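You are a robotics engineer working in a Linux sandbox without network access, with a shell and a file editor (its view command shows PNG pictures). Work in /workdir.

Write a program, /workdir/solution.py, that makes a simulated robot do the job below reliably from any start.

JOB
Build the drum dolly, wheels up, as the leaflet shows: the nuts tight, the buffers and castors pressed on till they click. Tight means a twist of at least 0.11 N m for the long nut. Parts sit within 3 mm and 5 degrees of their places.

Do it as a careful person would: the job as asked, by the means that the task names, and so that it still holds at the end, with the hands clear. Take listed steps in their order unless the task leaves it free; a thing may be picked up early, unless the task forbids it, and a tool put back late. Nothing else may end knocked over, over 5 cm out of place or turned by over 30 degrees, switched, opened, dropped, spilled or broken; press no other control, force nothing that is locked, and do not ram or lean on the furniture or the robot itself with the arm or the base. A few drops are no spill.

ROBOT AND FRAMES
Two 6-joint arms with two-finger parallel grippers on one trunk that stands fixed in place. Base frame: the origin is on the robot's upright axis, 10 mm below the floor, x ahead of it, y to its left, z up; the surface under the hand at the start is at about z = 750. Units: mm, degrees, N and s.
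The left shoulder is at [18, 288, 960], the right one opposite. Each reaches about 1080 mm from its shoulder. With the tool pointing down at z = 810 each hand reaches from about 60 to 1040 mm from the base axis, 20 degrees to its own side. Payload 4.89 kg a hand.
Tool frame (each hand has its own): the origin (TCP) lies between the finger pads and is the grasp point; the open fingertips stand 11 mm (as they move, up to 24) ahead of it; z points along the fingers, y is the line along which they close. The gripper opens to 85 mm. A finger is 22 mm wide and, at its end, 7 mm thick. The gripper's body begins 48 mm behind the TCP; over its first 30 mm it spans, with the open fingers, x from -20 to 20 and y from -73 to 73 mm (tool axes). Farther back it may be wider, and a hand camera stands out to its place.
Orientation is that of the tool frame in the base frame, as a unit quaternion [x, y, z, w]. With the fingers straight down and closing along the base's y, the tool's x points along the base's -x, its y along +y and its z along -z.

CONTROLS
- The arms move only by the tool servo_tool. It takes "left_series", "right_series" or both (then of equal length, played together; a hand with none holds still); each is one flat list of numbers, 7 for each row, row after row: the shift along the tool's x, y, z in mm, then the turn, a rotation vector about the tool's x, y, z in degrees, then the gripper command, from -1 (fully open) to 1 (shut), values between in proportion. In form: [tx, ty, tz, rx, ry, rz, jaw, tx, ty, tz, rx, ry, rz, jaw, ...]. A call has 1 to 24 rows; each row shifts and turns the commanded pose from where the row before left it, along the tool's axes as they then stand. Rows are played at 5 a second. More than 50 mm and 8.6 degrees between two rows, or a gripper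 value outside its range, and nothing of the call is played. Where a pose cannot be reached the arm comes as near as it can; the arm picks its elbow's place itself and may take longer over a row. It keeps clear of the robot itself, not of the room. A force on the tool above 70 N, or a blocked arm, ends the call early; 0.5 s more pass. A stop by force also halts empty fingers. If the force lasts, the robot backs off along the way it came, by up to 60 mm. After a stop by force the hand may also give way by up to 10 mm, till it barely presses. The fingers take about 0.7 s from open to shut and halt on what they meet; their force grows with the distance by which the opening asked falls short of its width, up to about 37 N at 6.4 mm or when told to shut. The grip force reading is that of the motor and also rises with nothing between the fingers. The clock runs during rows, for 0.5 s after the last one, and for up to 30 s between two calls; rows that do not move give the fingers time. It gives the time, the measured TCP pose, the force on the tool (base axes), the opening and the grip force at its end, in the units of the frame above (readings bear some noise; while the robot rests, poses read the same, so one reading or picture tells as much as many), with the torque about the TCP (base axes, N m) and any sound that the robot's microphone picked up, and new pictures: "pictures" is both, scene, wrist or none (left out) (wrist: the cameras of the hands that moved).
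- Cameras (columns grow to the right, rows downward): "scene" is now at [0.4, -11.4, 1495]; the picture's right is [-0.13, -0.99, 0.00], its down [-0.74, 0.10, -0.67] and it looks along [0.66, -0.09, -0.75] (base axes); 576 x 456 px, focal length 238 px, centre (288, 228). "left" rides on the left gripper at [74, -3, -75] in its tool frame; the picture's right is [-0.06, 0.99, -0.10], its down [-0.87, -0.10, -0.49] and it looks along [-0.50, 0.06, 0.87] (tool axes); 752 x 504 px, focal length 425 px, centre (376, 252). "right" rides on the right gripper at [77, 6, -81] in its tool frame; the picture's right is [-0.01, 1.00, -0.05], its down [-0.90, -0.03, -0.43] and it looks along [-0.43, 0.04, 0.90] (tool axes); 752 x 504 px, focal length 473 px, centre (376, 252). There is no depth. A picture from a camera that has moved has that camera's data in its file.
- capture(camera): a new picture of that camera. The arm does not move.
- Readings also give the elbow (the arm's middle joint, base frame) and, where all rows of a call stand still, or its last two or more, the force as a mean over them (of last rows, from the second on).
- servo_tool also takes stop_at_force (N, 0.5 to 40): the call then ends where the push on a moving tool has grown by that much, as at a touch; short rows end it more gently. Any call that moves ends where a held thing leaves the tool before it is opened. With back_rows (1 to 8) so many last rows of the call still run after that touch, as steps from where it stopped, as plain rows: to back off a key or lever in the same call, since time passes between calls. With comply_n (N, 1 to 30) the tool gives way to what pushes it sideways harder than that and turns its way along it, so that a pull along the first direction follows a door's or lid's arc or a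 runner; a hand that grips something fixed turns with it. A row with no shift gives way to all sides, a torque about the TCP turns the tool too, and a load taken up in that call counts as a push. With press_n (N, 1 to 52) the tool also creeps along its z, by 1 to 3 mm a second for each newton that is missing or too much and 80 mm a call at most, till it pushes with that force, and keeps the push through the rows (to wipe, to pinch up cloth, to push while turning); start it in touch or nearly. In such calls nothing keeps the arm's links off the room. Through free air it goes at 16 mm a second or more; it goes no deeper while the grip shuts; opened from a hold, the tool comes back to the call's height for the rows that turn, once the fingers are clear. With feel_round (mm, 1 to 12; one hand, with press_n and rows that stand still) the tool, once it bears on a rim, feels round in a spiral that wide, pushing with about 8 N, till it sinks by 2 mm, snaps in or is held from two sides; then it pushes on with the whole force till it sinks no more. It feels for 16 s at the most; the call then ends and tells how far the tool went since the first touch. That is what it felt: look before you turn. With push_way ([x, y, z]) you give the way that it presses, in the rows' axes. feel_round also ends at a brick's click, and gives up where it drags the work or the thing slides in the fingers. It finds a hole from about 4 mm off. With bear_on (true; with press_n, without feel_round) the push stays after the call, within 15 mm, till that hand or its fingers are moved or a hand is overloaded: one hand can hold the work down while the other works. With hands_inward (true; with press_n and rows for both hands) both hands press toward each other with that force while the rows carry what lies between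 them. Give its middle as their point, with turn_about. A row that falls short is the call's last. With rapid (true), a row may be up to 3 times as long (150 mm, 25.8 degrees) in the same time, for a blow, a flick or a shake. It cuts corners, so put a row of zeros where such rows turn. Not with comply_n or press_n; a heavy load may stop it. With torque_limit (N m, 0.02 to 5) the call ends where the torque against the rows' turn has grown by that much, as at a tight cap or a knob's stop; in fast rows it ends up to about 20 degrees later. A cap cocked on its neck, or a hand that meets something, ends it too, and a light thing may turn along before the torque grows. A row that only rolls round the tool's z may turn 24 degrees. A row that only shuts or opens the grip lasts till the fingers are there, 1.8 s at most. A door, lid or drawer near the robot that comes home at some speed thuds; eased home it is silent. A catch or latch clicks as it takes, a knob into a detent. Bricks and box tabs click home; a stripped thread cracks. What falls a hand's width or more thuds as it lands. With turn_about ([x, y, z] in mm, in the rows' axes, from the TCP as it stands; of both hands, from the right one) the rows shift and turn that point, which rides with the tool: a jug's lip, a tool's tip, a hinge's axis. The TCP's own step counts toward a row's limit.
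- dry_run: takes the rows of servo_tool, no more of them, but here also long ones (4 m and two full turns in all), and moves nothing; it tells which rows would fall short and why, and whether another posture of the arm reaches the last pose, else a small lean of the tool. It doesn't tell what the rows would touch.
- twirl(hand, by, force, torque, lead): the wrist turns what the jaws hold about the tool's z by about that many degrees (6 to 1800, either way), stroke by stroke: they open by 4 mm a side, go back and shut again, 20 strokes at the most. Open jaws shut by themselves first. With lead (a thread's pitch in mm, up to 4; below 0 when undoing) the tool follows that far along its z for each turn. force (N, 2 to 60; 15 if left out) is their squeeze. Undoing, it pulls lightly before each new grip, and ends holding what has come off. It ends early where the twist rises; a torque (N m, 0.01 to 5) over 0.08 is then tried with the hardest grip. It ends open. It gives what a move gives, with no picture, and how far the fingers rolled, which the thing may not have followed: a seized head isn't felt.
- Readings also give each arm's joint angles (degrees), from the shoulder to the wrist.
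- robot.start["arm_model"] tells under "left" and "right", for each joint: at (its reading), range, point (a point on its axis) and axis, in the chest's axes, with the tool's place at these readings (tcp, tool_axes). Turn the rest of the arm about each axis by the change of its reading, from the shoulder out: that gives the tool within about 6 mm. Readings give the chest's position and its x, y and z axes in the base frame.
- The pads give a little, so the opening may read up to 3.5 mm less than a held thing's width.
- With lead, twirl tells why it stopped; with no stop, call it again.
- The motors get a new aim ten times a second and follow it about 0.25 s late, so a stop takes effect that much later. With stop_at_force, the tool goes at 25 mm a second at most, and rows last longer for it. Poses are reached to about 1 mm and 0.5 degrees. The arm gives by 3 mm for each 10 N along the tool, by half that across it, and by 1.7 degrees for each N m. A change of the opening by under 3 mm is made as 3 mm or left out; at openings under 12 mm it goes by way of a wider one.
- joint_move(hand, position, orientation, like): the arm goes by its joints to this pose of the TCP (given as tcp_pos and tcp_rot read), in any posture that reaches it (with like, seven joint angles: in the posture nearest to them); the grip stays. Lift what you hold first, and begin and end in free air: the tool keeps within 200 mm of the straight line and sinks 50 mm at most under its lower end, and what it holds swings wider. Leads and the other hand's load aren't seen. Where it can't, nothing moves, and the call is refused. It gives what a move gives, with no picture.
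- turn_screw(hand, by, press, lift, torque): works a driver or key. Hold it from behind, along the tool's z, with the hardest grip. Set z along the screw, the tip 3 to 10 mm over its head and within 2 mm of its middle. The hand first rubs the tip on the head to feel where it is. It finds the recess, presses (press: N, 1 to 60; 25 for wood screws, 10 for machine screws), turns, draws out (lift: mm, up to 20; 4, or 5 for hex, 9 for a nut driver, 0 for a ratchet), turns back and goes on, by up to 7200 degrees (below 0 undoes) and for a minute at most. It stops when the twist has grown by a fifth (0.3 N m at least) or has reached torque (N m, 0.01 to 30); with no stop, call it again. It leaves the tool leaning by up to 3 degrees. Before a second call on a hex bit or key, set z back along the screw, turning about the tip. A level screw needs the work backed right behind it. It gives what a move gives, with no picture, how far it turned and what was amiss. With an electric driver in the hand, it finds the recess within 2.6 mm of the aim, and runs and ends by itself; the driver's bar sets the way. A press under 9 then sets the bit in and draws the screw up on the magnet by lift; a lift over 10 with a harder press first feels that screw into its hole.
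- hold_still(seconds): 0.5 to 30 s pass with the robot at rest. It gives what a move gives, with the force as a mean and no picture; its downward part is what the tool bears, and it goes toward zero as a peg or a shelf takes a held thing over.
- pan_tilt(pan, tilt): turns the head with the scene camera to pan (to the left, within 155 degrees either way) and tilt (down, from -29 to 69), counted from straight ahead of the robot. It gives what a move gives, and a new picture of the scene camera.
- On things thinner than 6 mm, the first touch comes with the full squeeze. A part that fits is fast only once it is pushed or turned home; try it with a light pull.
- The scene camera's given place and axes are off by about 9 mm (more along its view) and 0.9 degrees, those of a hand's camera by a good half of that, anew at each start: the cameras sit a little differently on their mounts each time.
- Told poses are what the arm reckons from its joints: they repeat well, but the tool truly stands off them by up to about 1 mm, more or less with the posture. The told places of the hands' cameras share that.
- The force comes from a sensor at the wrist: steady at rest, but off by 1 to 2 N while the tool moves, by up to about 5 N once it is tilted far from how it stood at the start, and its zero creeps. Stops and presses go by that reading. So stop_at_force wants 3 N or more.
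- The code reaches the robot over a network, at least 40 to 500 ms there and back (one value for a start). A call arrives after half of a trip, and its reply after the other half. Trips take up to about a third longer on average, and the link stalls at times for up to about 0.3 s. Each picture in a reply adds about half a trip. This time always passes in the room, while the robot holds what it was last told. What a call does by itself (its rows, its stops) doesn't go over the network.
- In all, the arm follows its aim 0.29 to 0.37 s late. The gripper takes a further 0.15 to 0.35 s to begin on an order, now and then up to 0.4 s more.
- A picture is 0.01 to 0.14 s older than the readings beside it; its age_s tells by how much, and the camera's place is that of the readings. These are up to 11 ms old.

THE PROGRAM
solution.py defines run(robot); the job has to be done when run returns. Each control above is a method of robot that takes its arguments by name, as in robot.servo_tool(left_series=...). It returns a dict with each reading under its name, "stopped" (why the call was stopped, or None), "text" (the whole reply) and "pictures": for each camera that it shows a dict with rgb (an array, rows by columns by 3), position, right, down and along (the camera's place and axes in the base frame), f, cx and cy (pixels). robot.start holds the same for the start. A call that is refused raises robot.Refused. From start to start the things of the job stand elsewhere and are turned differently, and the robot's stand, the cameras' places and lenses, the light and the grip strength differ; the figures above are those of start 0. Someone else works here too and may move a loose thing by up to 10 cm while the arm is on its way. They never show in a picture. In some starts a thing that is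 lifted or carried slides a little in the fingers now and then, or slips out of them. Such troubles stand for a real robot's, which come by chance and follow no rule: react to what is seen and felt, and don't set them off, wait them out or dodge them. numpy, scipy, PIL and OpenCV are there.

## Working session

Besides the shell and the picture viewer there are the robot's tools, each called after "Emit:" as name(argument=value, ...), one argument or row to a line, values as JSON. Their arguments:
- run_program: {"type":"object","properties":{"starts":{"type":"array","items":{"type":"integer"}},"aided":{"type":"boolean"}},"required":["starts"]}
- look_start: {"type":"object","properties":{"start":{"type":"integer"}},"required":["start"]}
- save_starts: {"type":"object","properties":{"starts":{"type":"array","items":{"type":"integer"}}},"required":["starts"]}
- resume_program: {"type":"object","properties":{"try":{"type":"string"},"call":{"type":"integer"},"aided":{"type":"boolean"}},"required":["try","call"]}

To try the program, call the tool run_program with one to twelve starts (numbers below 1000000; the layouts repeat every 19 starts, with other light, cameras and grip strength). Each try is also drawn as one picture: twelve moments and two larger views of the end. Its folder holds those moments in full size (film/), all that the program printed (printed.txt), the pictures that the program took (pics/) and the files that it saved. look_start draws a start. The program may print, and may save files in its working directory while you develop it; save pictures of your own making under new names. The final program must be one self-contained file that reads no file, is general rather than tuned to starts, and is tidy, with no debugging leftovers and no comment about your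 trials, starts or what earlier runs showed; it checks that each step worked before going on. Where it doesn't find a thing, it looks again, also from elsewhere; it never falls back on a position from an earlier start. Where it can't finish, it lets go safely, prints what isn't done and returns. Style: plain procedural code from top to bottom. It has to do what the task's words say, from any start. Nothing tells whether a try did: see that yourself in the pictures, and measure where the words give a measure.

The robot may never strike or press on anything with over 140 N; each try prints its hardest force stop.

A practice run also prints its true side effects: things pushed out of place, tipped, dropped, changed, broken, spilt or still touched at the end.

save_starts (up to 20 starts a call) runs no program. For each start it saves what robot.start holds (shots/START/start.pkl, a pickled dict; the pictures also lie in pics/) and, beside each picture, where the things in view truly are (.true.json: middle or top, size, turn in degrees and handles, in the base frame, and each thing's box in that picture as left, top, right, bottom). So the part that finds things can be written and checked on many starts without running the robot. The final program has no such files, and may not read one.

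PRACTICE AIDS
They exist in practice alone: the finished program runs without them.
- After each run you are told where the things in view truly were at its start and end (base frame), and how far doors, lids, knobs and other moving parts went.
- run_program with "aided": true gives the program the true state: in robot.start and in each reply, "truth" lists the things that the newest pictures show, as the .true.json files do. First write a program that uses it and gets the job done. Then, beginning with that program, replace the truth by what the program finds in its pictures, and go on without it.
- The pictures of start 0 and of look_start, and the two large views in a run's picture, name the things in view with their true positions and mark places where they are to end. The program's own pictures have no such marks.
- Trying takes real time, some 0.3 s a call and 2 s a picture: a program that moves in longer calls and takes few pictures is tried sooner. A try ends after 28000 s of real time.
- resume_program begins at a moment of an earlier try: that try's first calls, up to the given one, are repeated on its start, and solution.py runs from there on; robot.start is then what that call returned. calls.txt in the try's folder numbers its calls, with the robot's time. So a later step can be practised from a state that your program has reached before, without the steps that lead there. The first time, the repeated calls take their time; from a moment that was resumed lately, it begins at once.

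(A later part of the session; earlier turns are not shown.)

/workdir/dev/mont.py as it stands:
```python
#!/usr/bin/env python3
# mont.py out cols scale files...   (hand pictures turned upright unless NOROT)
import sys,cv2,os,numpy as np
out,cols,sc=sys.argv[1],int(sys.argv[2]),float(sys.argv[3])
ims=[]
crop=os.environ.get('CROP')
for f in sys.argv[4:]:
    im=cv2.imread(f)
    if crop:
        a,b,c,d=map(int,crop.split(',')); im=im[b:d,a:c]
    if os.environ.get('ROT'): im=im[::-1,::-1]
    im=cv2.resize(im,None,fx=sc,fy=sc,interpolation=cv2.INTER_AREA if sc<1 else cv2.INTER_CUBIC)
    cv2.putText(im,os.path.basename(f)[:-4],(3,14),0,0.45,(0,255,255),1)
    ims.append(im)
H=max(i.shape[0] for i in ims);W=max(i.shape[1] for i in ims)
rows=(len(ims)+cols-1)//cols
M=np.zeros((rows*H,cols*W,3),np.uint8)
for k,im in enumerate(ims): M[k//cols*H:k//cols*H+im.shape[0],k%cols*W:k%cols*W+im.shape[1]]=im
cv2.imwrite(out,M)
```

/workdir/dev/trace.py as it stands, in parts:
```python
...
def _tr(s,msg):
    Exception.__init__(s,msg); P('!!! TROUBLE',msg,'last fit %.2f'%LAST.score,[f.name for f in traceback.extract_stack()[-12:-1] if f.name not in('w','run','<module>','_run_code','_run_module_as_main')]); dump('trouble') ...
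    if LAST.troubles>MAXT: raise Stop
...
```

Emit:
run_program(
  starts=[38,39,40,41,42,55,56,44],
  aided=true,
)

```text
start 38: the program ran to its end; ended at 6933 s after 2438 calls; force stops 0; side effects: none; picture: runs/023_start38/film.png
truly, at the start (base frame, mm): dolly pan middle [683.0, -110.0, 779.0], turned -88.0 degrees; dolly leg middle [599.0, 101.0, 761.0], turned -73.0 degrees; thick washer middle [739.0, 267.0, 768.0], turned -87.0 degrees; dolly leg middle [896.0, 219.0, 761.0], turned -7.0 degrees; thick washer middle [742.0, 206.0, 768.0], turned 97.0 degrees; dolly leg middle [570.0, 302.0, 761.0], turned -10.0 degrees; thick washer middle [743.0, 146.0, 768.0], turned -89.0 degrees; dolly leg middle [588.0, 248.0, 761.0], turned -4.0 degrees; thick washer middle [747.0, 86.0, 768.0], turned 87.0 degrees; long nut middle [701.0, -434.0, 758.0], turned 113.0 degrees; swivel castor middle [699.0, -521.0, 762.0], turned -171.0 degrees; round buffer middle [813.0, 39.0, 760.0], turned -177.0 degrees; long nut middle [669.0, 175.0, 758.0], turned 163.0 degrees; swivel castor middle [945.0, -393.0, 762.0], turned 106.0 degrees; round buffer middle [840.0, 157.0, 760.0], turned 30.0 degrees; long nut middle [972.0, -517.0, 758.0], turned 31.0 degrees
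truly, at the end (base frame, mm): dolly pan middle [683.0, -112.0, 779.0], turned -88.0 degrees; dolly leg middle [738.0, -55.0, 788.0], turned 47.0 degrees; thick washer middle [632.0, -64.0, 794.0], turned -101.0 degrees; dolly leg middle [629.0, -169.0, 788.0], turned -134.0 degrees; dolly leg middle [626.0, -58.0, 788.0], turned 136.0 degrees; thick washer middle [731.0, -62.0, 794.0], turned -50.0 degrees; dolly leg middle [740.0, -167.0, 788.0], turned -44.0 degrees; thick washer middle [735.0, -160.0, 794.0], turned 75.0 degrees; long nut middle [734.0, -160.0, 809.0], turned -125.0 degrees; swivel castor middle [593.0, -26.0, 816.0], turned 136.0 degrees; round buffer middle [680.0, 6.0, 787.0], turned -176.0 degrees; long nut middle [731.0, -61.0, 809.0], turned -36.0 degrees; swivel castor middle [774.0, -200.0, 816.0], turned -43.0 degrees; round buffer middle [565.0, -115.0, 787.0], turned 29.0 degrees; long nut middle [632.0, -64.0, 809.0], turned -96.0 degrees; swivel castor middle [770.0, -21.0, 816.0], turned 47.0 degrees
                                                                                                                                                                                                                                                                                                                                                                                                                                                                                                                                                                                                                                                                                                                                                                                                                                                                                                                                                                                                                                                                                                                                                                                                                                                                                                                                                                                                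                                                                                                                                                                                                                                                                                                                                                                                                                                                                                                                                                                                                                                                                                                                                                                                                                                                                                                                                                                                                                                                                                                                                                            
#2438 t6933 END troubles 15 real 10423

start 39: the program ran to its end; ended at 4153 s after 1264 calls; force stops 0; side effects: none; picture: runs/023_start39/film.png
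truly, at the start (base frame, mm): dolly pan middle [638.0, -22.0, 769.0], turned -92.0 degrees; dolly leg middle [603.0, 172.0, 751.0], turned 5.0 degrees; thick washer middle [701.0, 362.0, 758.0], turned -87.0 degrees; dolly leg middle [601.0, 334.0, 751.0], turned 66.0 degrees; thick washer middle [705.0, 303.0, 758.0], turned 76.0 degrees; dolly leg middle [888.0, 420.0, 751.0], turned -96.0 degrees; thick washer middle [707.0, 250.0, 758.0], turned -82.0 degrees; dolly leg middle [505.0, 341.0, 751.0], turned -104.0 degrees; thick washer middle [715.0, 194.0, 758.0], turned 89.0 degrees; long nut middle [925.0, 312.0, 747.0], turned -169.0 degrees; swivel castor middle [924.0, -253.0, 752.0], turned -79.0 degrees; round buffer middle [528.0, -253.0, 749.0], turned 174.0 degrees; long nut middle [508.0, 177.0, 747.0], turned 24.0 degrees; swivel castor middle [645.0, -398.0, 752.0], turned -154.0 degrees; round buffer middle [929.0, -422.0, 749.0], turned 159.0 degrees; long nut middle [637.0, 244.0, 747.0], turned 28.0 degrees
truly, at the end (base frame, mm): dolly pan middle [638.0, -22.0, 769.0], turned -92.0 degrees; dolly leg middle [694.0, -82.0, 779.0], turned -47.0 degrees; dolly leg middle [699.0, 33.0, 779.0], turned 43.0 degrees; dolly leg middle [583.0, 37.0, 779.0], turned 133.0 degrees; dolly leg middle [579.0, -77.0, 779.0], turned -137.0 degrees; long nut middle [925.0, 312.0, 747.0], turned -169.0 degrees; swivel castor middle [924.0, -253.0, 752.0], turned -79.0 degrees; round buffer middle [528.0, -253.0, 749.0], turned 174.0 degrees; long nut middle [508.0, 177.0, 747.0], turned 24.0 degrees; swivel castor middle [645.0, -398.0, 752.0], turned -154.0 degrees; round buffer middle [929.0, -422.0, 749.0], turned 159.0 degrees; long nut middle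 [637.0, 244.0, 747.0], turned 28.0 degrees; swivel castor middle [539.0, -420.0, 752.0], turned -86.0 degrees; round buffer middle [619.0, -240.0, 749.0], turned -105.0 degrees; swivel castor middle [744.0, -321.0, 770.0], turned -170.0 degrees; round buffer middle [533.0, -357.0, 749.0], turned 66.0 degrees
                                                                                                                                                                                                                                                                                                                                                                                                                                                                                                                                                                                                                                                                                                                                                                                                                                                                                                                                                                                                                                                                                                                                                                                                                                                                                                                                                                                                                                                                                                                                                                                                                                                                                                                                                                                                                                                                                                                                                                                                                                                                                                                                                                         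                                                                                                                                                                                                                                                                                                                                                                                    
#1264 t4153 END troubles 14 real 9916

start 40: the program ran to its end; ended at 6092 s after 2177 calls; force stops 0; side effects: none; picture: runs/023_start40/film.png
truly, at the start (base frame, mm): dolly pan middle [642.0, 73.0, 773.0], turned -94.0 degrees; dolly leg middle [605.0, 256.0, 754.0], turned 26.0 degrees; thick washer middle [709.0, 460.0, 762.0], turned -90.0 degrees; dolly leg middle [555.0, 320.0, 754.0], turned 19.0 degrees; thick washer middle [713.0, 401.0, 762.0], turned -91.0 degrees; dolly leg middle [537.0, 407.0, 754.0], turned -14.0 degrees; thick washer middle [712.0, 341.0, 762.0], turned 100.0 degrees; dolly leg middle [562.0, 510.0, 754.0], turned 2.0 degrees; thick washer middle [714.0, 282.0, 762.0], turned -94.0 degrees; long nut middle [765.0, 391.0, 750.0], turned -122.0 degrees; swivel castor middle [860.0, -260.0, 755.0], turned -84.0 degrees; round buffer middle [600.0, -108.0, 752.0], turned -35.0 degrees; long nut middle [525.0, -106.0, 750.0], turned -135.0 degrees; swivel castor middle [873.0, -180.0, 755.0], turned 72.0 degrees; round buffer middle [513.0, -353.0, 752.0], turned -85.0 degrees; long nut middle [655.0, 325.0, 750.0], turned 109.0 degrees
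truly, at the end (base frame, mm): dolly pan middle [640.0, 73.0, 773.0], turned -95.0 degrees; dolly leg middle [705.0, 126.0, 783.0], turned 40.0 degrees; thick washer middle [688.0, 16.0, 789.0], turned -19.0 degrees; dolly leg middle [695.0, 9.0, 783.0], turned -50.0 degrees; dolly leg middle [586.0, 136.0, 783.0], turned 130.0 degrees; thick washer middle [696.0, 121.0, 789.0], turned 108.0 degrees; dolly leg middle [576.0, 20.0, 783.0], turned -140.0 degrees; long nut middle [688.0, 16.0, 805.0], turned -152.0 degrees; swivel castor middle [727.0, -29.0, 813.0], turned -50.0 degrees; round buffer middle [651.0, 199.0, 782.0], turned 20.0 degrees; long nut middle [697.0, 121.0, 805.0], turned 120.0 degrees; swivel castor middle [742.0, 158.0, 813.0], turned 41.0 degrees; round buffer middle [765.0, 62.0, 782.0], turned -31.0 degrees; long nut middle [592.0, 130.0, 805.0], turned 90.0 degrees; swivel castor middle [555.0, 174.0, 813.0], turned 130.0 degrees; round buffer middle [514.0, 84.0, 782.0], turned 170.0 degrees
                                                                                                                                                                                                                                                                                                                                                                                                                                                                                                                                                                                                                                                                                                                                                                                                                                                                                                                                                                                                                                                                                                                                                                                                                                                                                                                                                                                                               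                                                                                                                                                                                                                                                                                                                                                                                                                                                                                                                                                                                                                                                                                                                                                                                                                                                                                                                                                                                                                                                                                                                                             
#2177 t6092 END troubles 17 real 12313

start 41: the program ran to its end; ended at 3680 s after 1297 calls; force stops 0; side effects: none; picture: runs/023_start41/film.png
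truly, at the start (base frame, mm): dolly pan middle [652.0, -49.0, 770.0], turned -79.0 degrees; dolly leg middle [498.0, 165.0, 752.0], turned -90.0 degrees; thick washer middle [693.0, 278.0, 760.0], turned -43.0 degrees; dolly leg middle [596.0, 133.0, 752.0], turned -146.0 degrees; thick washer middle [709.0, 230.0, 760.0], turned 102.0 degrees; dolly leg middle [601.0, 256.0, 752.0], turned 170.0 degrees; thick washer middle [726.0, 179.0, 760.0], turned -64.0 degrees; dolly leg middle [589.0, 324.0, 752.0], turned -8.0 degrees; thick washer middle [745.0, 127.0, 760.0], turned -69.0 degrees; long nut middle [576.0, -297.0, 749.0], turned 27.0 degrees; swivel castor middle [826.0, -378.0, 753.0], turned -84.0 degrees; round buffer middle [562.0, -535.0, 751.0], turned 87.0 degrees; long nut middle [808.0, 125.0, 749.0], turned -92.0 degrees; swivel castor middle [653.0, -451.0, 753.0], turned -114.0 degrees; round buffer middle [862.0, -487.0, 751.0], turned -41.0 degrees; long nut middle [804.0, 264.0, 749.0], turned -99.0 degrees
truly, at the end (base frame, mm): dolly pan middle [652.0, -49.0, 770.0], turned -79.0 degrees; dolly leg middle [718.0, -93.0, 780.0], turned -34.0 degrees; dolly leg middle [608.0, -114.0, 780.0], turned -124.0 degrees; dolly leg middle [585.0, -4.0, 780.0], turned 146.0 degrees; dolly leg middle [697.0, 17.0, 780.0], turned 55.0 degrees; long nut middle [691.0, 10.0, 800.0], turned 106.0 degrees; swivel castor middle [547.0, 22.0, 808.0], turned 145.0 degrees; round buffer middle [769.0, -25.0, 778.0], turned 99.0 degrees; long nut middle [593.0, -9.0, 800.0], turned -72.0 degrees; swivel castor middle [581.0, -153.0, 808.0], turned -124.0 degrees; round buffer middle [629.0, 68.0, 778.0], turned -31.0 degrees; long nut middle [613.0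, -107.0, 800.0], turned -164.0 degrees; swivel castor middle [724.0, 55.0, 808.0], turned 55.0 degrees; round buffer middle [535.0, -72.0, 778.0], turned -49.0 degrees; long nut middle [710.0, -88.0, 800.0], turned -11.0 degrees; swivel castor middle [757.0, -119.0, 808.0], turned -33.0 degrees
                                                                                                                                                                                                                                                                                                                                                                                                                                                                                                                                                                                                                                                                                                                                                                                                                                                                                                                                                                                                                                                                                                                                                                                                                                                                                                                                                                                                                                                                                                                                                                                                                                                                                                                                                                                                                                                                                                                                                                                                                                                                                                                                                                                       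                                                                                                                                                                                                                                                                                                                                                                       
#1297 t3680 END troubles 7 real 6615

start 42: the program ran to its end; ended at 6327 s after 2468 calls; force stops 0; side effects: dl buffer2 on the floor; picture: runs/023_start42/film.png
truly, at the start (base frame, mm): dolly pan middle [652.0, -50.0, 770.0], turned -105.0 degrees; dolly leg middle [553.0, 155.0, 752.0], turned -138.0 degrees; thick washer middle [680.0, 318.0, 760.0], turned 113.0 degrees; dolly leg middle [924.0, 368.0, 752.0], turned -104.0 degrees; thick washer middle [703.0, 259.0, 760.0], turned -66.0 degrees; dolly leg middle [522.0, 281.0, 752.0], turned 178.0 degrees; thick washer middle [730.0, 205.0, 760.0], turned -66.0 degrees; dolly leg middle [536.0, 363.0, 752.0], turned 11.0 degrees; thick washer middle [758.0, 150.0, 760.0], turned -62.0 degrees; long nut middle [809.0, 254.0, 749.0], turned -121.0 degrees; swivel castor middle [583.0, -352.0, 754.0], turned 154.0 degrees; round buffer middle [697.0, -456.0, 751.0], turned 6.0 degrees; long nut middle [783.0, 315.0, 749.0], turned -57.0 degrees; swivel castor middle [746.0, -292.0, 754.0], turned -2.0 degrees; round buffer middle [564.0, -273.0, 751.0], turned 101.0 degrees; long nut middle [623.0, 155.0, 749.0], turned 96.0 degrees
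truly, at the end (base frame, mm): dolly pan middle [650.0, -49.0, 770.0], turned -105.0 degrees; dolly leg middle [581.0, -90.0, 780.0], turned -150.0 degrees; thick washer middle [687.0, -111.0, 786.0], turned 84.0 degrees; dolly leg middle [721.0, -8.0, 780.0], turned 30.0 degrees; dolly leg middle [610.0, 22.0, 780.0], turned 120.0 degrees; dolly leg middle [691.0, -120.0, 780.0], turned -60.0 degrees; long nut middle [588.0, -85.0, 801.0], turned -101.0 degrees; swivel castor middle [583.0, -352.0, 754.0], turned 154.0 degrees; round buffer middle [533.0, -18.0, 779.0], turned 24.0 degrees; long nut middle [614.0, 13.0, 801.0], turned 84.0 degrees; swivel castor middle [746.0, -292.0, 754.0], turned -2.0 degrees; round buffer middle [681.0, 69.0, 779.0], turned 139.0 degrees; long nut middle [687.0, -111.0, 801.0], turned 54.0 degrees; swivel castor middle [926.0, -307.0, 754.0], turned 39.0 degrees; long nut middle [713.0, -13.0, 801.0], turned 54.0 degrees; swivel castor middle [655.0, -286.0, 754.0], turned 24.0 degrees
                                                                                                                                                                                                                                                                                                                                                                                                                                                                                                                                                                                                                                                                                                                                                                                                                                                                                                                                                                                                                                                                                                                                                                                                                                                                                                                                                                                                           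                                                                                                                                                                                                                                                                                                                                                                                                                                                                                                                                                                                                                                                                                                                                                                                                                                                                                                                                                                                                                                                                                                                                                  
#2468 t6327 END troubles 25 real 9319

start 55: the program ran to its end; ended at 3415 s after 1188 calls; force stops 0; side effects: none; picture: runs/023_start55/film.png
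truly, at the start (base frame, mm): dolly pan middle [637.0, 59.0, 769.0], turned -77.0 degrees; dolly leg middle [565.0, 281.0, 750.0], turned 7.0 degrees; thick washer middle [712.0, 444.0, 755.0], turned -98.0 degrees; dolly leg middle [550.0, 376.0, 750.0], turned -179.0 degrees; thick washer middle [701.0, 387.0, 755.0], turned -109.0 degrees; dolly leg middle [575.0, 506.0, 750.0], turned 177.0 degrees; thick washer middle [686.0, 330.0, 755.0], turned 68.0 degrees; dolly leg middle [583.0, 447.0, 750.0], turned 0.0 degrees; thick washer middle [680.0, 272.0, 755.0], turned 79.0 degrees; long nut middle [745.0, 345.0, 747.0], turned 92.0 degrees; swivel castor middle [892.0, -195.0, 751.0], turned -120.0 degrees; round buffer middle [586.0, -163.0, 748.0], turned 103.0 degrees; long nut middle [812.0, 350.0, 747.0], turned -18.0 degrees; swivel castor middle [656.0, -146.0, 751.0], turned 149.0 degrees; round buffer middle [629.0, -240.0, 748.0], turned 176.0 degrees; long nut middle [487.0, 459.0, 747.0], turned 94.0 degrees
truly, at the end (base frame, mm): dolly pan middle [637.0, 59.0, 769.0], turned -77.0 degrees; dolly leg middle [709.0, 14.0, 780.0], turned -32.0 degrees; thick washer middle [574.0, 99.0, 785.0], turned -70.0 degrees; dolly leg middle [593.0, -12.0, 780.0], turned -122.0 degrees; thick washer middle [598.0, -4.0, 785.0], turned -81.0 degrees; dolly leg middle [566.0, 104.0, 780.0], turned 148.0 degrees; thick washer middle [677.0, 122.0, 785.0], turned 98.0 degrees; dolly leg middle [683.0, 131.0, 780.0], turned 58.0 degrees; thick washer middle [701.0, 19.0, 785.0], turned 97.0 degrees; long nut middle [597.0, -4.0, 801.0], turned -13.0 degrees; swivel castor middle [524.0, 131.0, 810.0], turned 148.0 degrees; round buffer middle [665.0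, -65.0, 778.0], turned 147.0 degrees; long nut middle [574.0, 99.0, 801.0], turned 168.0 degrees; swivel castor middle [752.0, -13.0, 810.0], turned -33.0 degrees; round buffer middle [513.0, 31.0, 778.0], turned -143.0 degrees; long nut middle [677.0, 123.0, 801.0], turned -11.0 degrees
                                                                                                                                                                                                                                                                                                                                                                                                                                                                                                                                                                                                                                                                                                                                                                                                                                                                                                                                                                                                                                                                                                                                                                                                                                                                                                                                                                                                                                                                                                                                                                                                                                                                                                                                                                                                                                                                                                                                                                                                                                                                                                                                                                                              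                                                                                                                                                                                                                                                                                                                                                                
#1188 t3414 END troubles 6 real 5661

start 56: the program ran to its end; ended at 7199 s after 2665 calls; force stops 0; side effects: none; picture: runs/023_start56/film.png
truly, at the start (base frame, mm): dolly pan middle [675.0, -34.0, 777.0], turned -85.0 degrees; dolly leg middle [660.0, 185.0, 760.0], turned -5.0 degrees; thick washer middle [824.0, 371.0, 767.0], turned 85.0 degrees; dolly leg middle [667.0, 266.0, 760.0], turned -178.0 degrees; thick washer middle [820.0, 316.0, 767.0], turned 85.0 degrees; dolly leg middle [668.0, 349.0, 760.0], turned -144.0 degrees; thick washer middle [815.0, 260.0, 767.0], turned 85.0 degrees; dolly leg middle [952.0, 363.0, 760.0], turned -82.0 degrees; thick washer middle [811.0, 205.0, 767.0], turned 85.0 degrees; long nut middle [807.0, 148.0, 757.0], turned -21.0 degrees; swivel castor middle [599.0, -286.0, 761.0], turned -138.0 degrees; round buffer middle [544.0, -420.0, 758.0], turned -74.0 degrees; long nut middle [764.0, 343.0, 757.0], turned -70.0 degrees; swivel castor middle [771.0, -474.0, 761.0], turned -121.0 degrees; round buffer middle [676.0, -415.0, 758.0], turned -178.0 degrees; long nut middle [558.0, 240.0, 757.0], turned 37.0 degrees
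truly, at the end (base frame, mm): dolly pan middle [675.0, -33.0, 777.0], turned -84.0 degrees; dolly leg middle [725.0, 26.0, 787.0], turned 50.0 degrees; dolly leg middle [626.0, -93.0, 787.0], turned -130.0 degrees; thick washer middle [720.0, 20.0, 792.0], turned 76.0 degrees; dolly leg middle [616.0, 16.0, 787.0], turned 141.0 degrees; dolly leg middle [735.0, -83.0, 787.0], turned -40.0 degrees; thick washer middle [729.0, -77.0, 792.0], turned 13.0 degrees; long nut middle [622.0, 11.0, 807.0], turned 101.0 degrees; swivel castor middle [596.0, -129.0, 815.0], turned -130.0 degrees; round buffer middle [664.0, 83.0, 786.0], turned -68.0 degrees; long nut middle [719.0, 20.0, 807.0], turned -77.0 degrees; swivel castor middle [754.0, 62.0, 815.0], turned 50.0 degrees; round buffer middle [558.0, -45.0, 786.0], turned -170.0 degrees; long nut middle [728.0, -77.0, 807.0], turned -77.0 degrees; swivel castor middle [771.0, -113.0, 815.0], turned -40.0 degrees; round buffer middle [686.0, -150.0, 786.0], turned -151.0 degrees
                                                                                                                                                                                                                                                                                                                                                                                                                                                                                                                                                                                                                                                                                                                                                                                                                                                                                                                                                                                                                                                                                                                                                                                                                                                                                                                                                                                                         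                                                                                                                                                                                                                                                                                                                                                                                                                                                                                                                                                                                                                                                                                                                                                                                                                                                                                                                                                                                                                                                                                                                                                   
#2665 t7199 END troubles 16 real 10622

start 44: the program ran to its end; ended at 5126 s after 1707 calls; force stops 0; side effects: none; picture: runs/023_start44/film.png
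truly, at the start (base frame, mm): dolly pan middle [721.0, -35.0, 773.0], turned -81.0 degrees; dolly leg middle [624.0, 143.0, 754.0], turned 11.0 degrees; thick washer middle [796.0, 322.0, 759.0], turned -102.0 degrees; dolly leg middle [645.0, 209.0, 754.0], turned -12.0 degrees; thick washer middle [805.0, 273.0, 759.0], turned -85.0 degrees; dolly leg middle [703.0, 270.0, 754.0], turned -162.0 degrees; thick washer middle [808.0, 214.0, 759.0], turned -62.0 degrees; dolly leg middle [875.0, 195.0, 754.0], turned -90.0 degrees; thick washer middle [809.0, 163.0, 759.0], turned -79.0 degrees; long nut middle [980.0, 252.0, 750.0], turned -55.0 degrees; swivel castor middle [830.0, -443.0, 755.0], turned 144.0 degrees; round buffer middle [713.0, -345.0, 752.0], turned -87.0 degrees; long nut middle [972.0, 312.0, 750.0], turned -97.0 degrees; swivel castor middle [728.0, -256.0, 755.0], turned 92.0 degrees; round buffer middle [620.0, -408.0, 752.0], turned 94.0 degrees; long nut middle [938.0, 188.0, 750.0], turned -110.0 degrees
truly, at the end (base frame, mm): dolly pan middle [720.0, -33.0, 773.0], turned -81.0 degrees; dolly leg middle [771.0, 36.0, 784.0], turned 54.0 degrees; dolly leg middle [790.0, -84.0, 784.0], turned -36.0 degrees; dolly leg middle [671.0, -102.0, 784.0], turned -126.0 degrees; dolly leg middle [652.0, 17.0, 784.0], turned 144.0 degrees; long nut middle [676.0, -95.0, 806.0], turned 95.0 degrees; swivel castor middle [831.0, -114.0, 814.0], turned -36.0 degrees; round buffer middle [700.0, 94.0, 782.0], turned -79.0 degrees; long nut middle [659.0, 12.0, 806.0], turned 3.0 degrees; swivel castor middle [611.0, 47.0, 814.0], turned 144.0 degrees; round buffer middle [848.0, -13.0, 782.0], turned 167.0 degrees; swivel castor middle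 [800.0, 77.0, 814.0], turned 54.0 degrees; round buffer middle [741.0, -160.0, 782.0], turned -99.0 degrees; swivel castor middle [641.0, -143.0, 814.0], turned -125.0 degrees; round buffer middle [593.0, -53.0, 782.0], turned 176.0 degrees; cup lid middle [541.0, -700.0, 755.0], turned 84.0 degrees
                                                                                                                                                                                                                                                                                                                                                                                                                                                                                                                                                                                                                                                                                                                                                                                                                                                                                                                                                                                                                                                                                                                                                                                                                                                                                                                                                                                                                                                                                                                                                                                                                                                                                                                                                                                                                                                                                                                                                                                                                                                                                                                                                                                  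                                                                                                                                                                                                                                                                                                                                                                           
#1707 t5126 END troubles 13 real 9584
```

```bash
cd /workdir; cat src/*.py > solution.py; for d in runs/023_*; do echo == $d; grep -h "TROUBLE\|DROP\|NUDGE\|NONE\|dolly is\|Not done\|passed its limit" $d/printed.txt | grep -v rehearsed | sed "s/; the commanded pose is now the measured one//; s/'mount_one', //; s/'advance', //; s/ t[0-9]* / /; s/!!! TROUBLE//; s/last fit//; s/np.float64//g; s/array//g" | cut -c1-110 | awk '{k=$0; sub(/^#[0-9]+/,"",k); sub(/ [0-9.]+ \[.*/,"",k); if (k==p) {c++} else {if (c) print "   x" c+1; c=0; print}; p=k}'; done
```

```text
== runs/023_start38
#120 DROP leg [625.7 -64.  826.9] r 74 h 77
#191  the fingers met something on the way in  0.79 ['pick', 'grip']
   x2
#348 NUDGE ('right', ([ 608.6, -137.1,  809.6]), ([ 0., 32.,  0.]))
#353  a leg could not be taken from where it lay  0.70 ['advance']
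#494 plan NONE
   x2
#502 NUDGE ('right', ([647.5, 166.7, 809.5]), ([-16. , -27.7,   0. ]))
#507  a leg could not be taken from where it lay  0.67 ['advance']
#645 plan NONE
   x2
#653 NUDGE ('right', ([626.7, 171.1, 809.2]), ([ -8.3, -30.9,   0. ]))
#658  a leg could not be taken from where it lay  0.67 ['advance']
#797 plan NONE
   x2
#805 NUDGE ('right', ([652.2, 109.6, 809.8]), ([-30.9,  -8.3,   0. ]))
#811  a leg could not be taken from where it lay  0.68 ['advance']
#951 plan NONE
   x2
#959 NUDGE ('right', ([646.9,  97.6, 809.1]), ([-32.,   0.,   0.]))
#964  a leg could not be taken from where it lay  0.69 ['advance']
#1104 plan NONE
   x2
#1112 NUDGE ('right', ([636.9,  68.6, 809.2]), ([-22.6,  22.6,   0. ]))
#1117  a leg could not be taken from where it lay  0.68 ['advance']
#1257 plan NONE
   x2
#1265 NUDGE ('left', ([571.8,  97.2, 809.8]), ([32.,  0.,  0.]))
#1270  a leg could not be taken from where it lay  0.81 ['advance']
#1411 plan NONE
   x2
#1419 NUDGE ('left', ([653.1, 109.2, 809.5]), ([-30.9,  -8.3,   0. ]))
#1424  a leg could not be taken from where it lay  0.66 ['advance']
#1542 DROP washer [733.9  -4.  827.4] r 118 h 78
#1760 DROP nut [842.5 167.7 803.7] r 322 h 54
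#1968 DROP buffer [681.7 -31.1 821.2] r 81 h 72
#2153 DROP castor [756.3 -43.2 862.8] r 100 h 113
The dolly is built.
== runs/023_start39
#94 DROP leg [613.3 118.5 800.8] r 143 h 62
#179  a leg is no longer where it was  0.08 ['inspect']
#361 DROP washer [695.4 101.3 817.8] r 136 h 79
#440  the right hand was stopped: stopped in row 9 (right hand): the held thing left the tool  0.69 ['thread_o
#509 plan NONE
   x2
#562 NUDGE None
#562  a washer could not be taken from where it lay  0.65 ['advance']
#631 plan NONE
   x2
#639 NUDGE None
#639  a washer could not be taken from where it lay  0.67 ['advance']
#708 plan NONE
   x2
#716 NUDGE None
#716  a washer could not be taken from where it lay  0.70 ['advance']
#785 plan NONE
#795  the jaws shut to 0 mm instead of 26 mm  0.71 ['pick', 'grip']
#864 plan NONE
   x2
#872 NUDGE None
#872  a washer could not be taken from where it lay  0.70 ['advance']
#942 plan NONE
   x2
#950 NUDGE None
#950  a washer could not be taken from where it lay  0.73 ['advance']
#1019 plan NONE
   x2
#1027 NUDGE None
#1027  a washer could not be taken from where it lay  0.71 ['advance']
#1094 plan NONE
   x2
#1102 NUDGE None
#1102  a washer could not be taken from where it lay  0.69 ['advance']
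#1172 plan NONE
   x2
#1180 NUDGE None
#1180  a washer could not be taken from where it lay  0.68 ['advance']
#1249 plan NONE
   x2
#1257 NUDGE None
#1257  a washer could not be taken from where it lay  0.70 ['advance']
Not done: 1 of the washers, 4 of the nuts, 4 of the buffers, 4 of the castors.
== runs/023_start40
#139 DROP leg [572.8 166.9 829.3] r 117 h 88
#264  a leg does not go on  0.76 ['thread_on']
#341  a leg is no longer where it was  0.33 ['pick', 'aim_again']
   x2
#489 NUDGE ('left', ([696.2, 371. , 775.7]), ([-30.9,  -8.3,   0. ]))
#494  a leg could not be taken from where it lay  0.74 ['advance']
#612 DROP washer [688.7  35.  832.7] r 62 h 91
#690 plan NONE
#760  a washer is no longer where it was  0.35 ['inspect']
#828 NUDGE None
#828  a washer could not be taken from where it lay  0.69 ['advance']
#902 plan NONE
   x2
#910 NUDGE None
#910  a washer could not be taken from where it lay  0.67 ['advance']
#984 plan NONE
   x2
#992 NUDGE None
#992  a washer could not be taken from where it lay  0.67 ['advance']
#1068  the jaws shut to 0 mm instead of 27 mm  0.70 ['pick', 'grip']
#1138 plan NONE
#1142 NUDGE None
#1142  a washer could not be taken from where it lay  0.68 ['advance']
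#1210 plan NONE
   x2
#1218 NUDGE None
#1218  a washer could not be taken from where it lay  0.70 ['advance']
#1355 DROP nut [680.9  70.7 859.5] r 41 h 118
#1674 DROP buffer [657.2  19.  842.3] r 57 h 101
#1777  a buffer no longer lies in the jaws as it was taken  0.19 ['thread_on', 'measure_load']
#1903 DROP castor [707.5  93.7 865.1] r 71 h 124
The dolly is built.
== runs/023_start41
#113 DROP leg [597.5  46.7 810.4] r 110 h 70
#257 DROP washer [639.1 -13.9 810.7] r 37 h 70
#324 plan NONE
   x2
#377 NUDGE None
#377  a washer could not be taken from where it lay  0.70 ['advance']
#440 plan NONE
#527  a nut is no longer where it was  0.13 ['pick', 'aim_again']
#603 DROP nut [771.7 135.8 798.7] r 220 h 58
#826 DROP buffer [ 670.4 -170.9  819.8] r 124 h 79
#1176 DROP castor [ 710.9 -159.5  837. ] r 126 h 96
The dolly is built.
== runs/023_start42
#113 DROP leg [664.6  71.8 818.9] r 122 h 78
#245  the left hand was stopped: stopped in row 5 (left hand): the held thing left the tool  0.78 ['thread_on'
#311 plan NONE
   x2
#319 NUDGE ('left', ([960.8, 296.7, 776.1]), ([-8.3, 30.9,  0. ]))
#324  a leg could not be taken from where it lay  0.70 ['advance']
#470 plan NONE
   x2
#478 NUDGE ('left', ([561.8, 175.5, 801.3]), ([ 0., 32.,  0.]))
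#483  a leg could not be taken from where it lay  0.82 ['advance']
#625 plan NONE
   x2
#633 NUDGE ('left', ([606.6, 237.9, 801.5]), ([-30.9,   8.3,   0. ]))
#638  a leg could not be taken from where it lay  0.83 ['advance']
#758  the left hand was stopped: stopped in row 5 (left hand): the held thing left the tool  0.80 ['set_down',
#842  a leg is no longer where it was  0.13 ['inspect']
#979 DROP washer [622.2 -18.  825.6] r 43 h 85
#1054  the jaws shut to 0 mm instead of 26 mm  0.85 ['pick', 'grip']
   x2
#1337 DROP nut [623.4 -14.2 836.4] r 45 h 96
#1505 DROP buffer [683.   68.3 803.9] r 122 h 63
#1587  a buffer no longer lies in the jaws as it was taken  0.33 ['thread_on', 'measure_load']
#1739  the left hand was stopped: stopped in row 17 (left hand): the held thing left the tool  0.79 ['thread_o
#1819  the left hand was stopped: stopped in row 24 (left hand): the held thing left the tool  0.64 ['set_down
#1921  a buffer is nowhere to be seen  0.75 ['next_part']
   x10
Not done: 1 of the buffers, 4 of the castors.
== runs/023_start44
#65 DROP leg [772.8 -65.2 828.6] r 60 h 87
#149  a leg is no longer where it was  0.14 ['inspect']
#245  a leg no longer lies in the jaws as it was taken  0.17 ['thread_on', 'measure_load']
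#389 DROP washer [795.7  32.6 828.3] r 100 h 87
#453 plan NONE
   x2
#529 NUDGE None
#529  a washer could not be taken from where it lay  0.70 ['advance']
#593 plan NONE
   x2
#601 NUDGE None
#601  a washer could not be taken from where it lay  0.72 ['advance']
#665 plan NONE
   x2
#673 NUDGE None
#673  a washer could not be taken from where it lay  0.72 ['advance']
#738 plan NONE
   x2
#746 NUDGE None
#746  a washer could not be taken from where it lay  0.63 ['advance']
#811 plan NONE
   x2
#819 NUDGE None
#819  a washer could not be taken from where it lay  0.70 ['advance']
#883 plan NONE
   x2
#891 NUDGE None
#891  a washer could not be taken from where it lay  0.71 ['advance']
#953 plan NONE
#1094 DROP nut [772.  234.1 789. ] r 273 h 48
#1332 DROP buffer [ 791.6 -238.6  787. ] r 217 h 46
#1593 DROP castor [ 726.3 -422.6  802.5] r 389 h 61
The dolly is built.
== runs/023_start55
#100  a leg is no longer where it was  0.05 ['pick', 'aim_again']
#196 DROP leg [579.8 233.5 800.8] r 183 h 63
#290 DROP washer [696.8  72.8 823.3] r 61 h 86
#452 DROP nut [710.6  57.2 839.2] r 73 h 101
#739 DROP buffer [584.9  89.3 840. ] r 60 h 102
#977 DROP castor [ 653.8 -157.9  782.5] r 218 h 45
The dolly is built.
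== runs/023_start56
#67 DROP leg [690.7  45.4 827.2] r 82 h 78
#212 plan NONE
#216  a leg is no longer where it was  0.04 ['inspect']
#426 plan NONE
#430 NUDGE ('left', ([698.7, 113.2, 807.9]), ([ 0., 32.,  0.]))
#435  a leg could not be taken from where it lay  0.62 ['advance']
#580 plan NONE
   x2
#588 NUDGE ('left', ([698. , 114.3, 808.1]), ([ 0., 32.,  0.]))
#593  a leg could not be taken from where it lay  0.79 ['advance']
#735 plan NONE
   x2
#743 NUDGE ('left', ([737.9, 257.4, 808.5]), ([-16. , -27.7,   0. ]))
#748  a leg could not be taken from where it lay  0.79 ['advance']
#887 plan NONE
   x2
#895 NUDGE ('left', ([662.1, 188.6, 808.3]), ([32.,  0.,  0.]))
#900  a leg could not be taken from where it lay  0.79 ['advance']
#1043 plan NONE
   x2
#1051 NUDGE ('left', ([660.1, 198.2, 808.4]), ([30.9, -8.3,  0. ]))
#1056  a leg could not be taken from where it lay  0.79 ['advance']
#1197 plan NONE
   x2
#1205 NUDGE ('left', ([659.7, 178.9, 808.5]), ([30.9,  8.3,  0. ]))
#1210  a leg could not be taken from where it lay  0.80 ['advance']
#1358 DROP washer [774.1 157.9 788.4] r 216 h 40
#1478  the jaws shut to 0 mm instead of 25 mm  0.75 ['pick', 'grip']
   x2
#1684 DROP nut [753.6 133.8 786.5] r 185 h 38
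#1838  a nut does not go on  0.78 ['thread_on']
#2159 DROP buffer [ 652.3 -312.8  794.7] r 280 h 46
#2268 DROP castor [752.5 -38.2 845.7] r 79 h 97
#2465  a castor does not go on  0.72 ['thread_on']
The dolly is built.
```

```bash
cd /workdir; for a in 38:494 38:797 38:1257 56:212 56:580 56:887 42:311 42:470 39:509 39:785 40:690 44:453 41:324; do d=023_start${a%:*}; n=${a#*:}; echo -n "$a "; grep -h "^#$n .*inspect" runs/$d/printed.txt | cut -d' ' -f4- | cut -c1-150; done; python dev/mont.py /tmp/m.png 4 0.6 runs/023_start38/d0494* runs/023_start38/d0797* runs/023_start56/d0580* runs/023_start56/d0887* runs/023_start42/d0311* runs/023_start42/d0470* runs/023_start39/d0509* runs/023_start44/d0453*
```

```text
38:494 leg [608.   97.9 803.1] yaw 173.1 tilt 90.1 TRUE d=[ 1.  -0.1  0.1] dz=[ 0.1 -1. ] yaw -180.0 tilt 90
38:797 leg [608.5  97.6 803.1] yaw 133.3 tilt 90.4 TRUE d=[ 0.5 -0.4  0.1] dz=[ 0.1 -0.8] yaw 180.0 tilt 90
38:1257 leg [608.1  97.2 803.8] yaw 171.7 tilt 90.2 TRUE d=[ 0.1 -0.8  0.8] dz=[ 0.8 -0.2] yaw -180.0 tilt 90
56:212 leg [707.7 175.5 801.7] yaw 160.5 tilt 90.1 TRUE d=[0.7 0.5 0.7] dz=[0.4 0.1] yaw -180.0 tilt 90
56:580 leg [698.1 188.9 801.9] yaw -139.5 tilt 90.1 TRUE d=[0.1 0.9 0.9] dz=[0.6 0.3] yaw -180.0 tilt 90
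56:887 leg [698.  188.8 802. ] yaw -152.5 tilt 90.2 TRUE d=[-0.   0.8  1. ] dz=[0.6 0.4] yaw 180.0 tilt 90
42:311 leg [953.7 362.1 753.9] yaw -103.4 tilt 90.0 TRUE d=[-0.3  0.1  0.9] dz=[0.2 0.7] yaw -103.0 tilt 90
42:470 leg [561.6 250.6 795.8] yaw 32.7 tilt 90.0 TRUE d=[ 0.6 -0.4  0.8] dz=[0.4 0.1] yaw -180.0 tilt 90
39:509 washer [618.1  51.3 768.3] yaw 1.6 tilt 0.0 TRUE d=[0.1 0.3 0.3] dz=[-0.2 -0.2] yaw 70.0 tilt 180
39:785 washer [617.9  51.5 768.6] yaw 0.7 tilt 0.0 TRUE d=[-0.1  0.5  0.6] dz=[0.1 0.1] yaw 70.0 tilt 180
40:690 washer [694.8  36.3 781.7] yaw 43.6 tilt 121.0 TRUE d=[-0.2  0.3 -0.3] dz=[ 3.3 -4. ] yaw -62.0 tilt 58
44:453 washer [809.8  20.3 772. ] yaw -1.8 tilt 0.0 TRUE d=[-0.2  0.3 -1. ] dz=[-0.6 -0.4] yaw 171.0 tilt 180
41:324 washer [645.1 -12.1 769.5] yaw -0.9 tilt 0.0 TRUE d=[ 0.1 -0.1  0.5] dz=[ 0.1 -0. ] yaw 105.0 tilt 0
```

View /tmp/m.png

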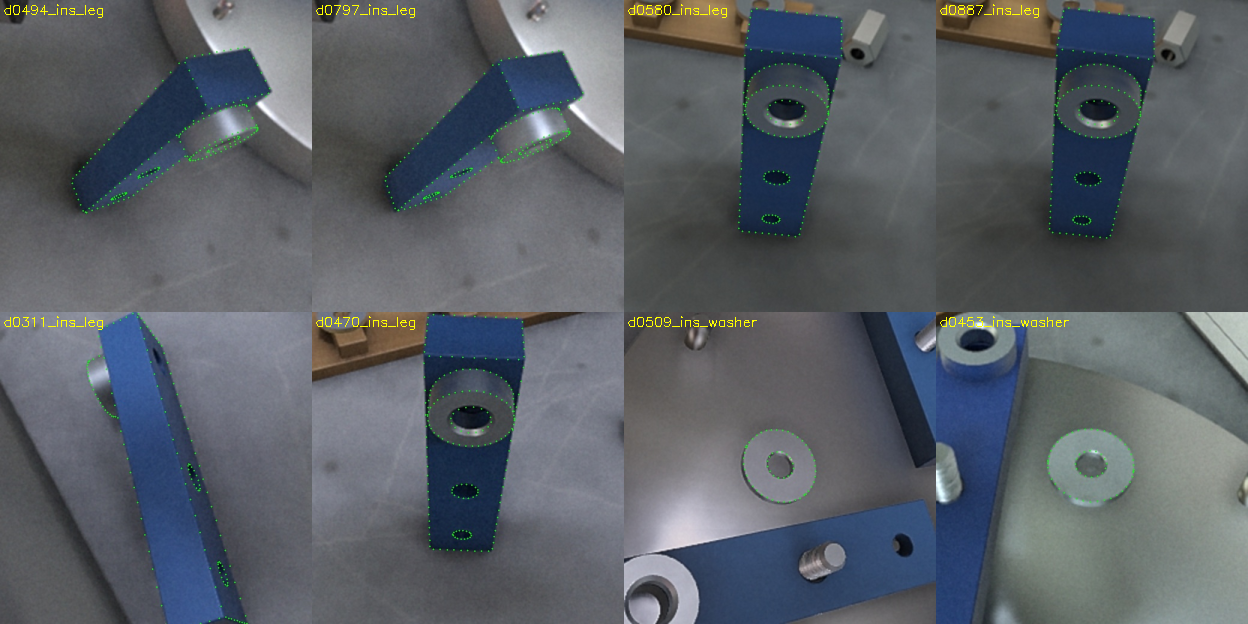

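```bash
cd /workdir; grep -n -A7 "^RESTING" src/*.py | cut -c1-170; grep -h " plan \|inspect" runs/023_start38/printed.txt | awk '{n=substr($1,2)+0; if (n>120 && n<500 || n>1424 && n<1520) print}' | cut -c1-150 | uniq; echo; grep -h " plan \|inspect" runs/023_start42/printed.txt | awk '{n=substr($1,2)+0; if (n>230 && n<472) print}' | cut -c1-150 | uniq
```

```text
src/h_search.py:5:RESTING = {
src/h_search.py-6-    "leg": [(0, 0, 360), (0, -90, 360), (0, 90, 360), (90, 0, 360), (-90, 0, 360), (180, -5, 360)],
src/h_search.py-7-    "washer": [(0, 0, 1)],
src/h_search.py-8-    "nut": [(90, 0, 360), (0, 0, 60), (180, 0, 60)],
src/h_search.py-9-    "buffer": [(0, 0, 1), (90, 0, 360), (180, 0, 1)],
src/h_search.py-10-    "castor": [(94, 0, 360), (-94, 0, 360), (0, 59, 360), (0, -100, 360)],
src/h_search.py-11-}
src/h_search.py-12-
#185 t445 inspect leg [608.7 -65.3 789.9] yaw -107.6 tilt 90.0 TRUE d=[0.7 0.7 0.9] dz=[0.4 0.3] yaw -108.0 tilt 90
#185 t445 plan right seat None yaw None cost 40.0 lean 30 width 15.5 [24.5 29.5] point in tool [ 8.  0. 17.]
#255 t642 inspect leg [896.8 217.6 761.5] yaw -6.9 tilt 0.0 TRUE d=[ 0.8 -1.4  0.5] dz=[-0.2  0.1] yaw -7.0 tilt 0
#255 t642 plan left seat 2 yaw 0 cost 3.8 lean 0 width 25.2 [39.2 39.2] point in tool [-0. -0. 18.]
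#280 t699 inspect leg [608.7 -66.2 789.3] yaw -107.5 tilt 90.0 TRUE d=[ 0.7 -0.2  0.3] dz=[-0.1 -0.3] yaw -108.0 tilt 90
#280 t699 plan right seat None yaw None cost 40.1 lean 30 width 15.5 [24.5 29.5] point in tool [ 8. -0. 17.]
#348 t888 inspect leg [608.6 -66.2 789.7] yaw -107.4 tilt 90.0 TRUE d=[0.6 0.8 0.7] dz=[0.3 0.1] yaw -107.0 tilt 90
#419 t1058 inspect leg [611.8 -39.  789.4] yaw -111.7 tilt 90.0 TRUE d=[ 0.8 -0.   0.4] dz=[-0.  -0.2] yaw -112.0 tilt 90
#419 t1058 plan right seat None yaw None cost 27.7 lean 30 width 15.5 [29.5 29.5] point in tool [ 8.  0. 17.]
#434 t1115 inspect leg [604.6  96.1 803.4] yaw -170.8 tilt 90.2 TRUE d=[0.6 0.1 0.4] dz=[ 0.4 -0.6] yaw -142.0 tilt 90
#434 t1115 plan right seat None yaw None cost 10.2 lean 0 width 25.2 [39.2 39.2] point in tool [ 0. -0. 18.]
#449 t1158 inspect leg [608.7  98.2 803. ] yaw 172.6 tilt 90.3 TRUE d=[ 0.7  0.2 -0. ] dz=[ 0. -1.] yaw -180.0 tilt 90
#449 t1158 plan right seat None yaw None cost 10.0 lean 0 width 25.2 [39.2 39.2] point in tool [ 0. -0. 18.]
#464 t1198 inspect leg [607.5  97.7 803.3] yaw 172.2 tilt 90.4 TRUE d=[ 0.5 -0.3  0.3] dz=[ 0.4 -0.6] yaw -179.0 tilt 90
#464 t1198 plan right seat None yaw None cost 10.0 lean 0 width 25.2 [39.2 39.2] point in tool [-0.  0. 18.]
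#479 t1237 inspect leg [607.8  97.3 803.6] yaw -177.2 tilt 90.4 TRUE d=[0.8 0.3 0.6] dz=[ 0.6 -0.4] yaw -180.0 tilt 90
#479 t1237 plan right seat None yaw None cost 10.0 lean 0 width 25.2 [39.2 39.2] point in tool [-0. -0. 18.]
#494 t1276 inspect leg [608.   97.9 803.1] yaw 173.1 tilt 90.1 TRUE d=[ 1.  -0.1  0.1] dz=[ 0.1 -1. ] yaw -180.0 tilt 90
#494 t1276 plan NONE
#498 t1294 inspect leg [607.9  98.  803.6] yaw -127.4 tilt 90.2 TRUE d=[ 0.9 -0.   0.6] dz=[ 0.6 -0.3] yaw -180.0 tilt 90
#498 t1294 plan NONE
#1489 t4108 inspect leg [555.   98.1 761.4] yaw 179.3 tilt 0.0 TRUE d=[-0.  -0.9  0.4] dz=[-0.2  0. ] yaw 179.0 tilt 0
#1489 t4108 plan left seat 1 yaw 0 cost 2.2 lean 0 width 25.2 [39.2 39.2] point in tool [ 0.  0. 18.]
#1511 t4152 inspect washer [747.3  85.6 768.4] yaw -0.2 tilt 0.0 TRUE d=[ 0.3 -1.4  0.4] dz=[0.9 0.8] yaw 87.0 tilt 0
#1511 t4152 plan left seat 3 yaw 30 cost 1.5 lean 0 width 25.2 [39.2 39.2] point in tool [ 0.   0.  19.5]

#236 t591 inspect leg [923.5 368.  752.6] yaw -104.4 tilt 0.0 TRUE d=[-0.5 -0.   0.6] dz=[0.7 0.6] yaw -104.0 tilt 0
#236 t591 plan left seat 0 yaw 0 cost 7.8 lean 23 width 25.9 [39.9 39.9] point in tool [ 0.   0.  21.2]
#311 t772 inspect leg [953.7 362.1 753.9] yaw -103.4 tilt 90.0 TRUE d=[-0.3  0.1  0.9] dz=[0.2 0.7] yaw -103.0 tilt 90
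#311 t772 plan NONE
#315 t786 inspect leg [953.6 362.1 753.6] yaw -103.4 tilt 90.0 TRUE d=[-0.4  0.1  0.6] dz=[-0.1  0.4] yaw -103.0 tilt 90
#315 t786 plan NONE
#319 t801 inspect leg [953.8 362.2 753.9] yaw -103.4 tilt 90.0 TRUE d=[-0.2  0.2  0.9] dz=[0.2 0.7] yaw -103.0 tilt 90
#391 t973 inspect leg [946.9 367.2 754.1] yaw -113.4 tilt 90.0 TRUE d=[-0.1  0.2  1.1] dz=[0.4 0.9] yaw -113.0 tilt 90
#391 t973 plan left seat None yaw None cost 57.4 lean 24 width 15.9 [29.9 29.9] point in tool [ 0.  0. 20.]
#408 t1017 inspect leg [561.9 250.4 753.6] yaw 57.1 tilt 89.7 TRUE d=[-0.1 -0.6  0.6] dz=[-0.7  0.8] yaw 57.0 tilt 90
#408 t1017 plan left seat None yaw None cost 29.2 lean 30 width 15.9 [29.9 29.9] point in tool [ 4.  0. 17.]
#425 t1064 inspect leg [560.7 248.3 795.8] yaw -23.5 tilt 89.9 TRUE d=[-0.3 -0.7  0.8] dz=[0.4 0.2] yaw -152.0 tilt 90
#425 t1064 plan left seat None yaw None cost 11.9 lean 0 width 25.9 [39.9 39.9] point in tool [-0.  0. 18.]
#440 t1112 inspect leg [561.  250.1 803.2] yaw -1.1 tilt 87.8 TRUE d=[-1.   0.1  8.2] dz=[7.4 7.7] yaw -180.0 tilt 90
#440 t1112 plan left seat None yaw None cost 11.8 lean 0 width 25.9 [39.9 39.9] point in tool [-0.  0. 18.]
#455 t1152 inspect leg [564.8 250.7 795.7] yaw -59.3 tilt 90.0 TRUE d=[-0.2 -0.3  0.7] dz=[0.3 0. ] yaw -180.0 tilt 90
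#455 t1152 plan left seat None yaw None cost 11.7 lean 15 width 25.9 [39.9 39.9] point in tool [ 0.  0. 18.]
#470 t1193 inspect leg [561.6 250.6 795.8] yaw 32.7 tilt 90.0 TRUE d=[ 0.6 -0.4  0.8] dz=[0.4 0.1] yaw -180.0 tilt 90
#470 t1193 plan NONE
```

```bash
cd /workdir && ls && wc -l src/*.py solution.py && cat src/*.py | diff - solution.py && echo same
```

```text
data
dev
mk.sh
pics
runs
shots
solution.py
src
src_018
src_019b
src_021
start0
v
    85 src/a_geom.py
   124 src/b_shapes.py
    12 src/c_things.py
   147 src/d_vision.py
   120 src/e_arm.py
   196 src/f_plan.py
   106 src/g_survey.py
    95 src/h_search.py
   168 src/i_bench.py
   259 src/j_parts.py
   216 src/k_grasp.py
   273 src/l_handle.py
   117 src/m_run.py
  1918 solution.py
  3836 total
same
```

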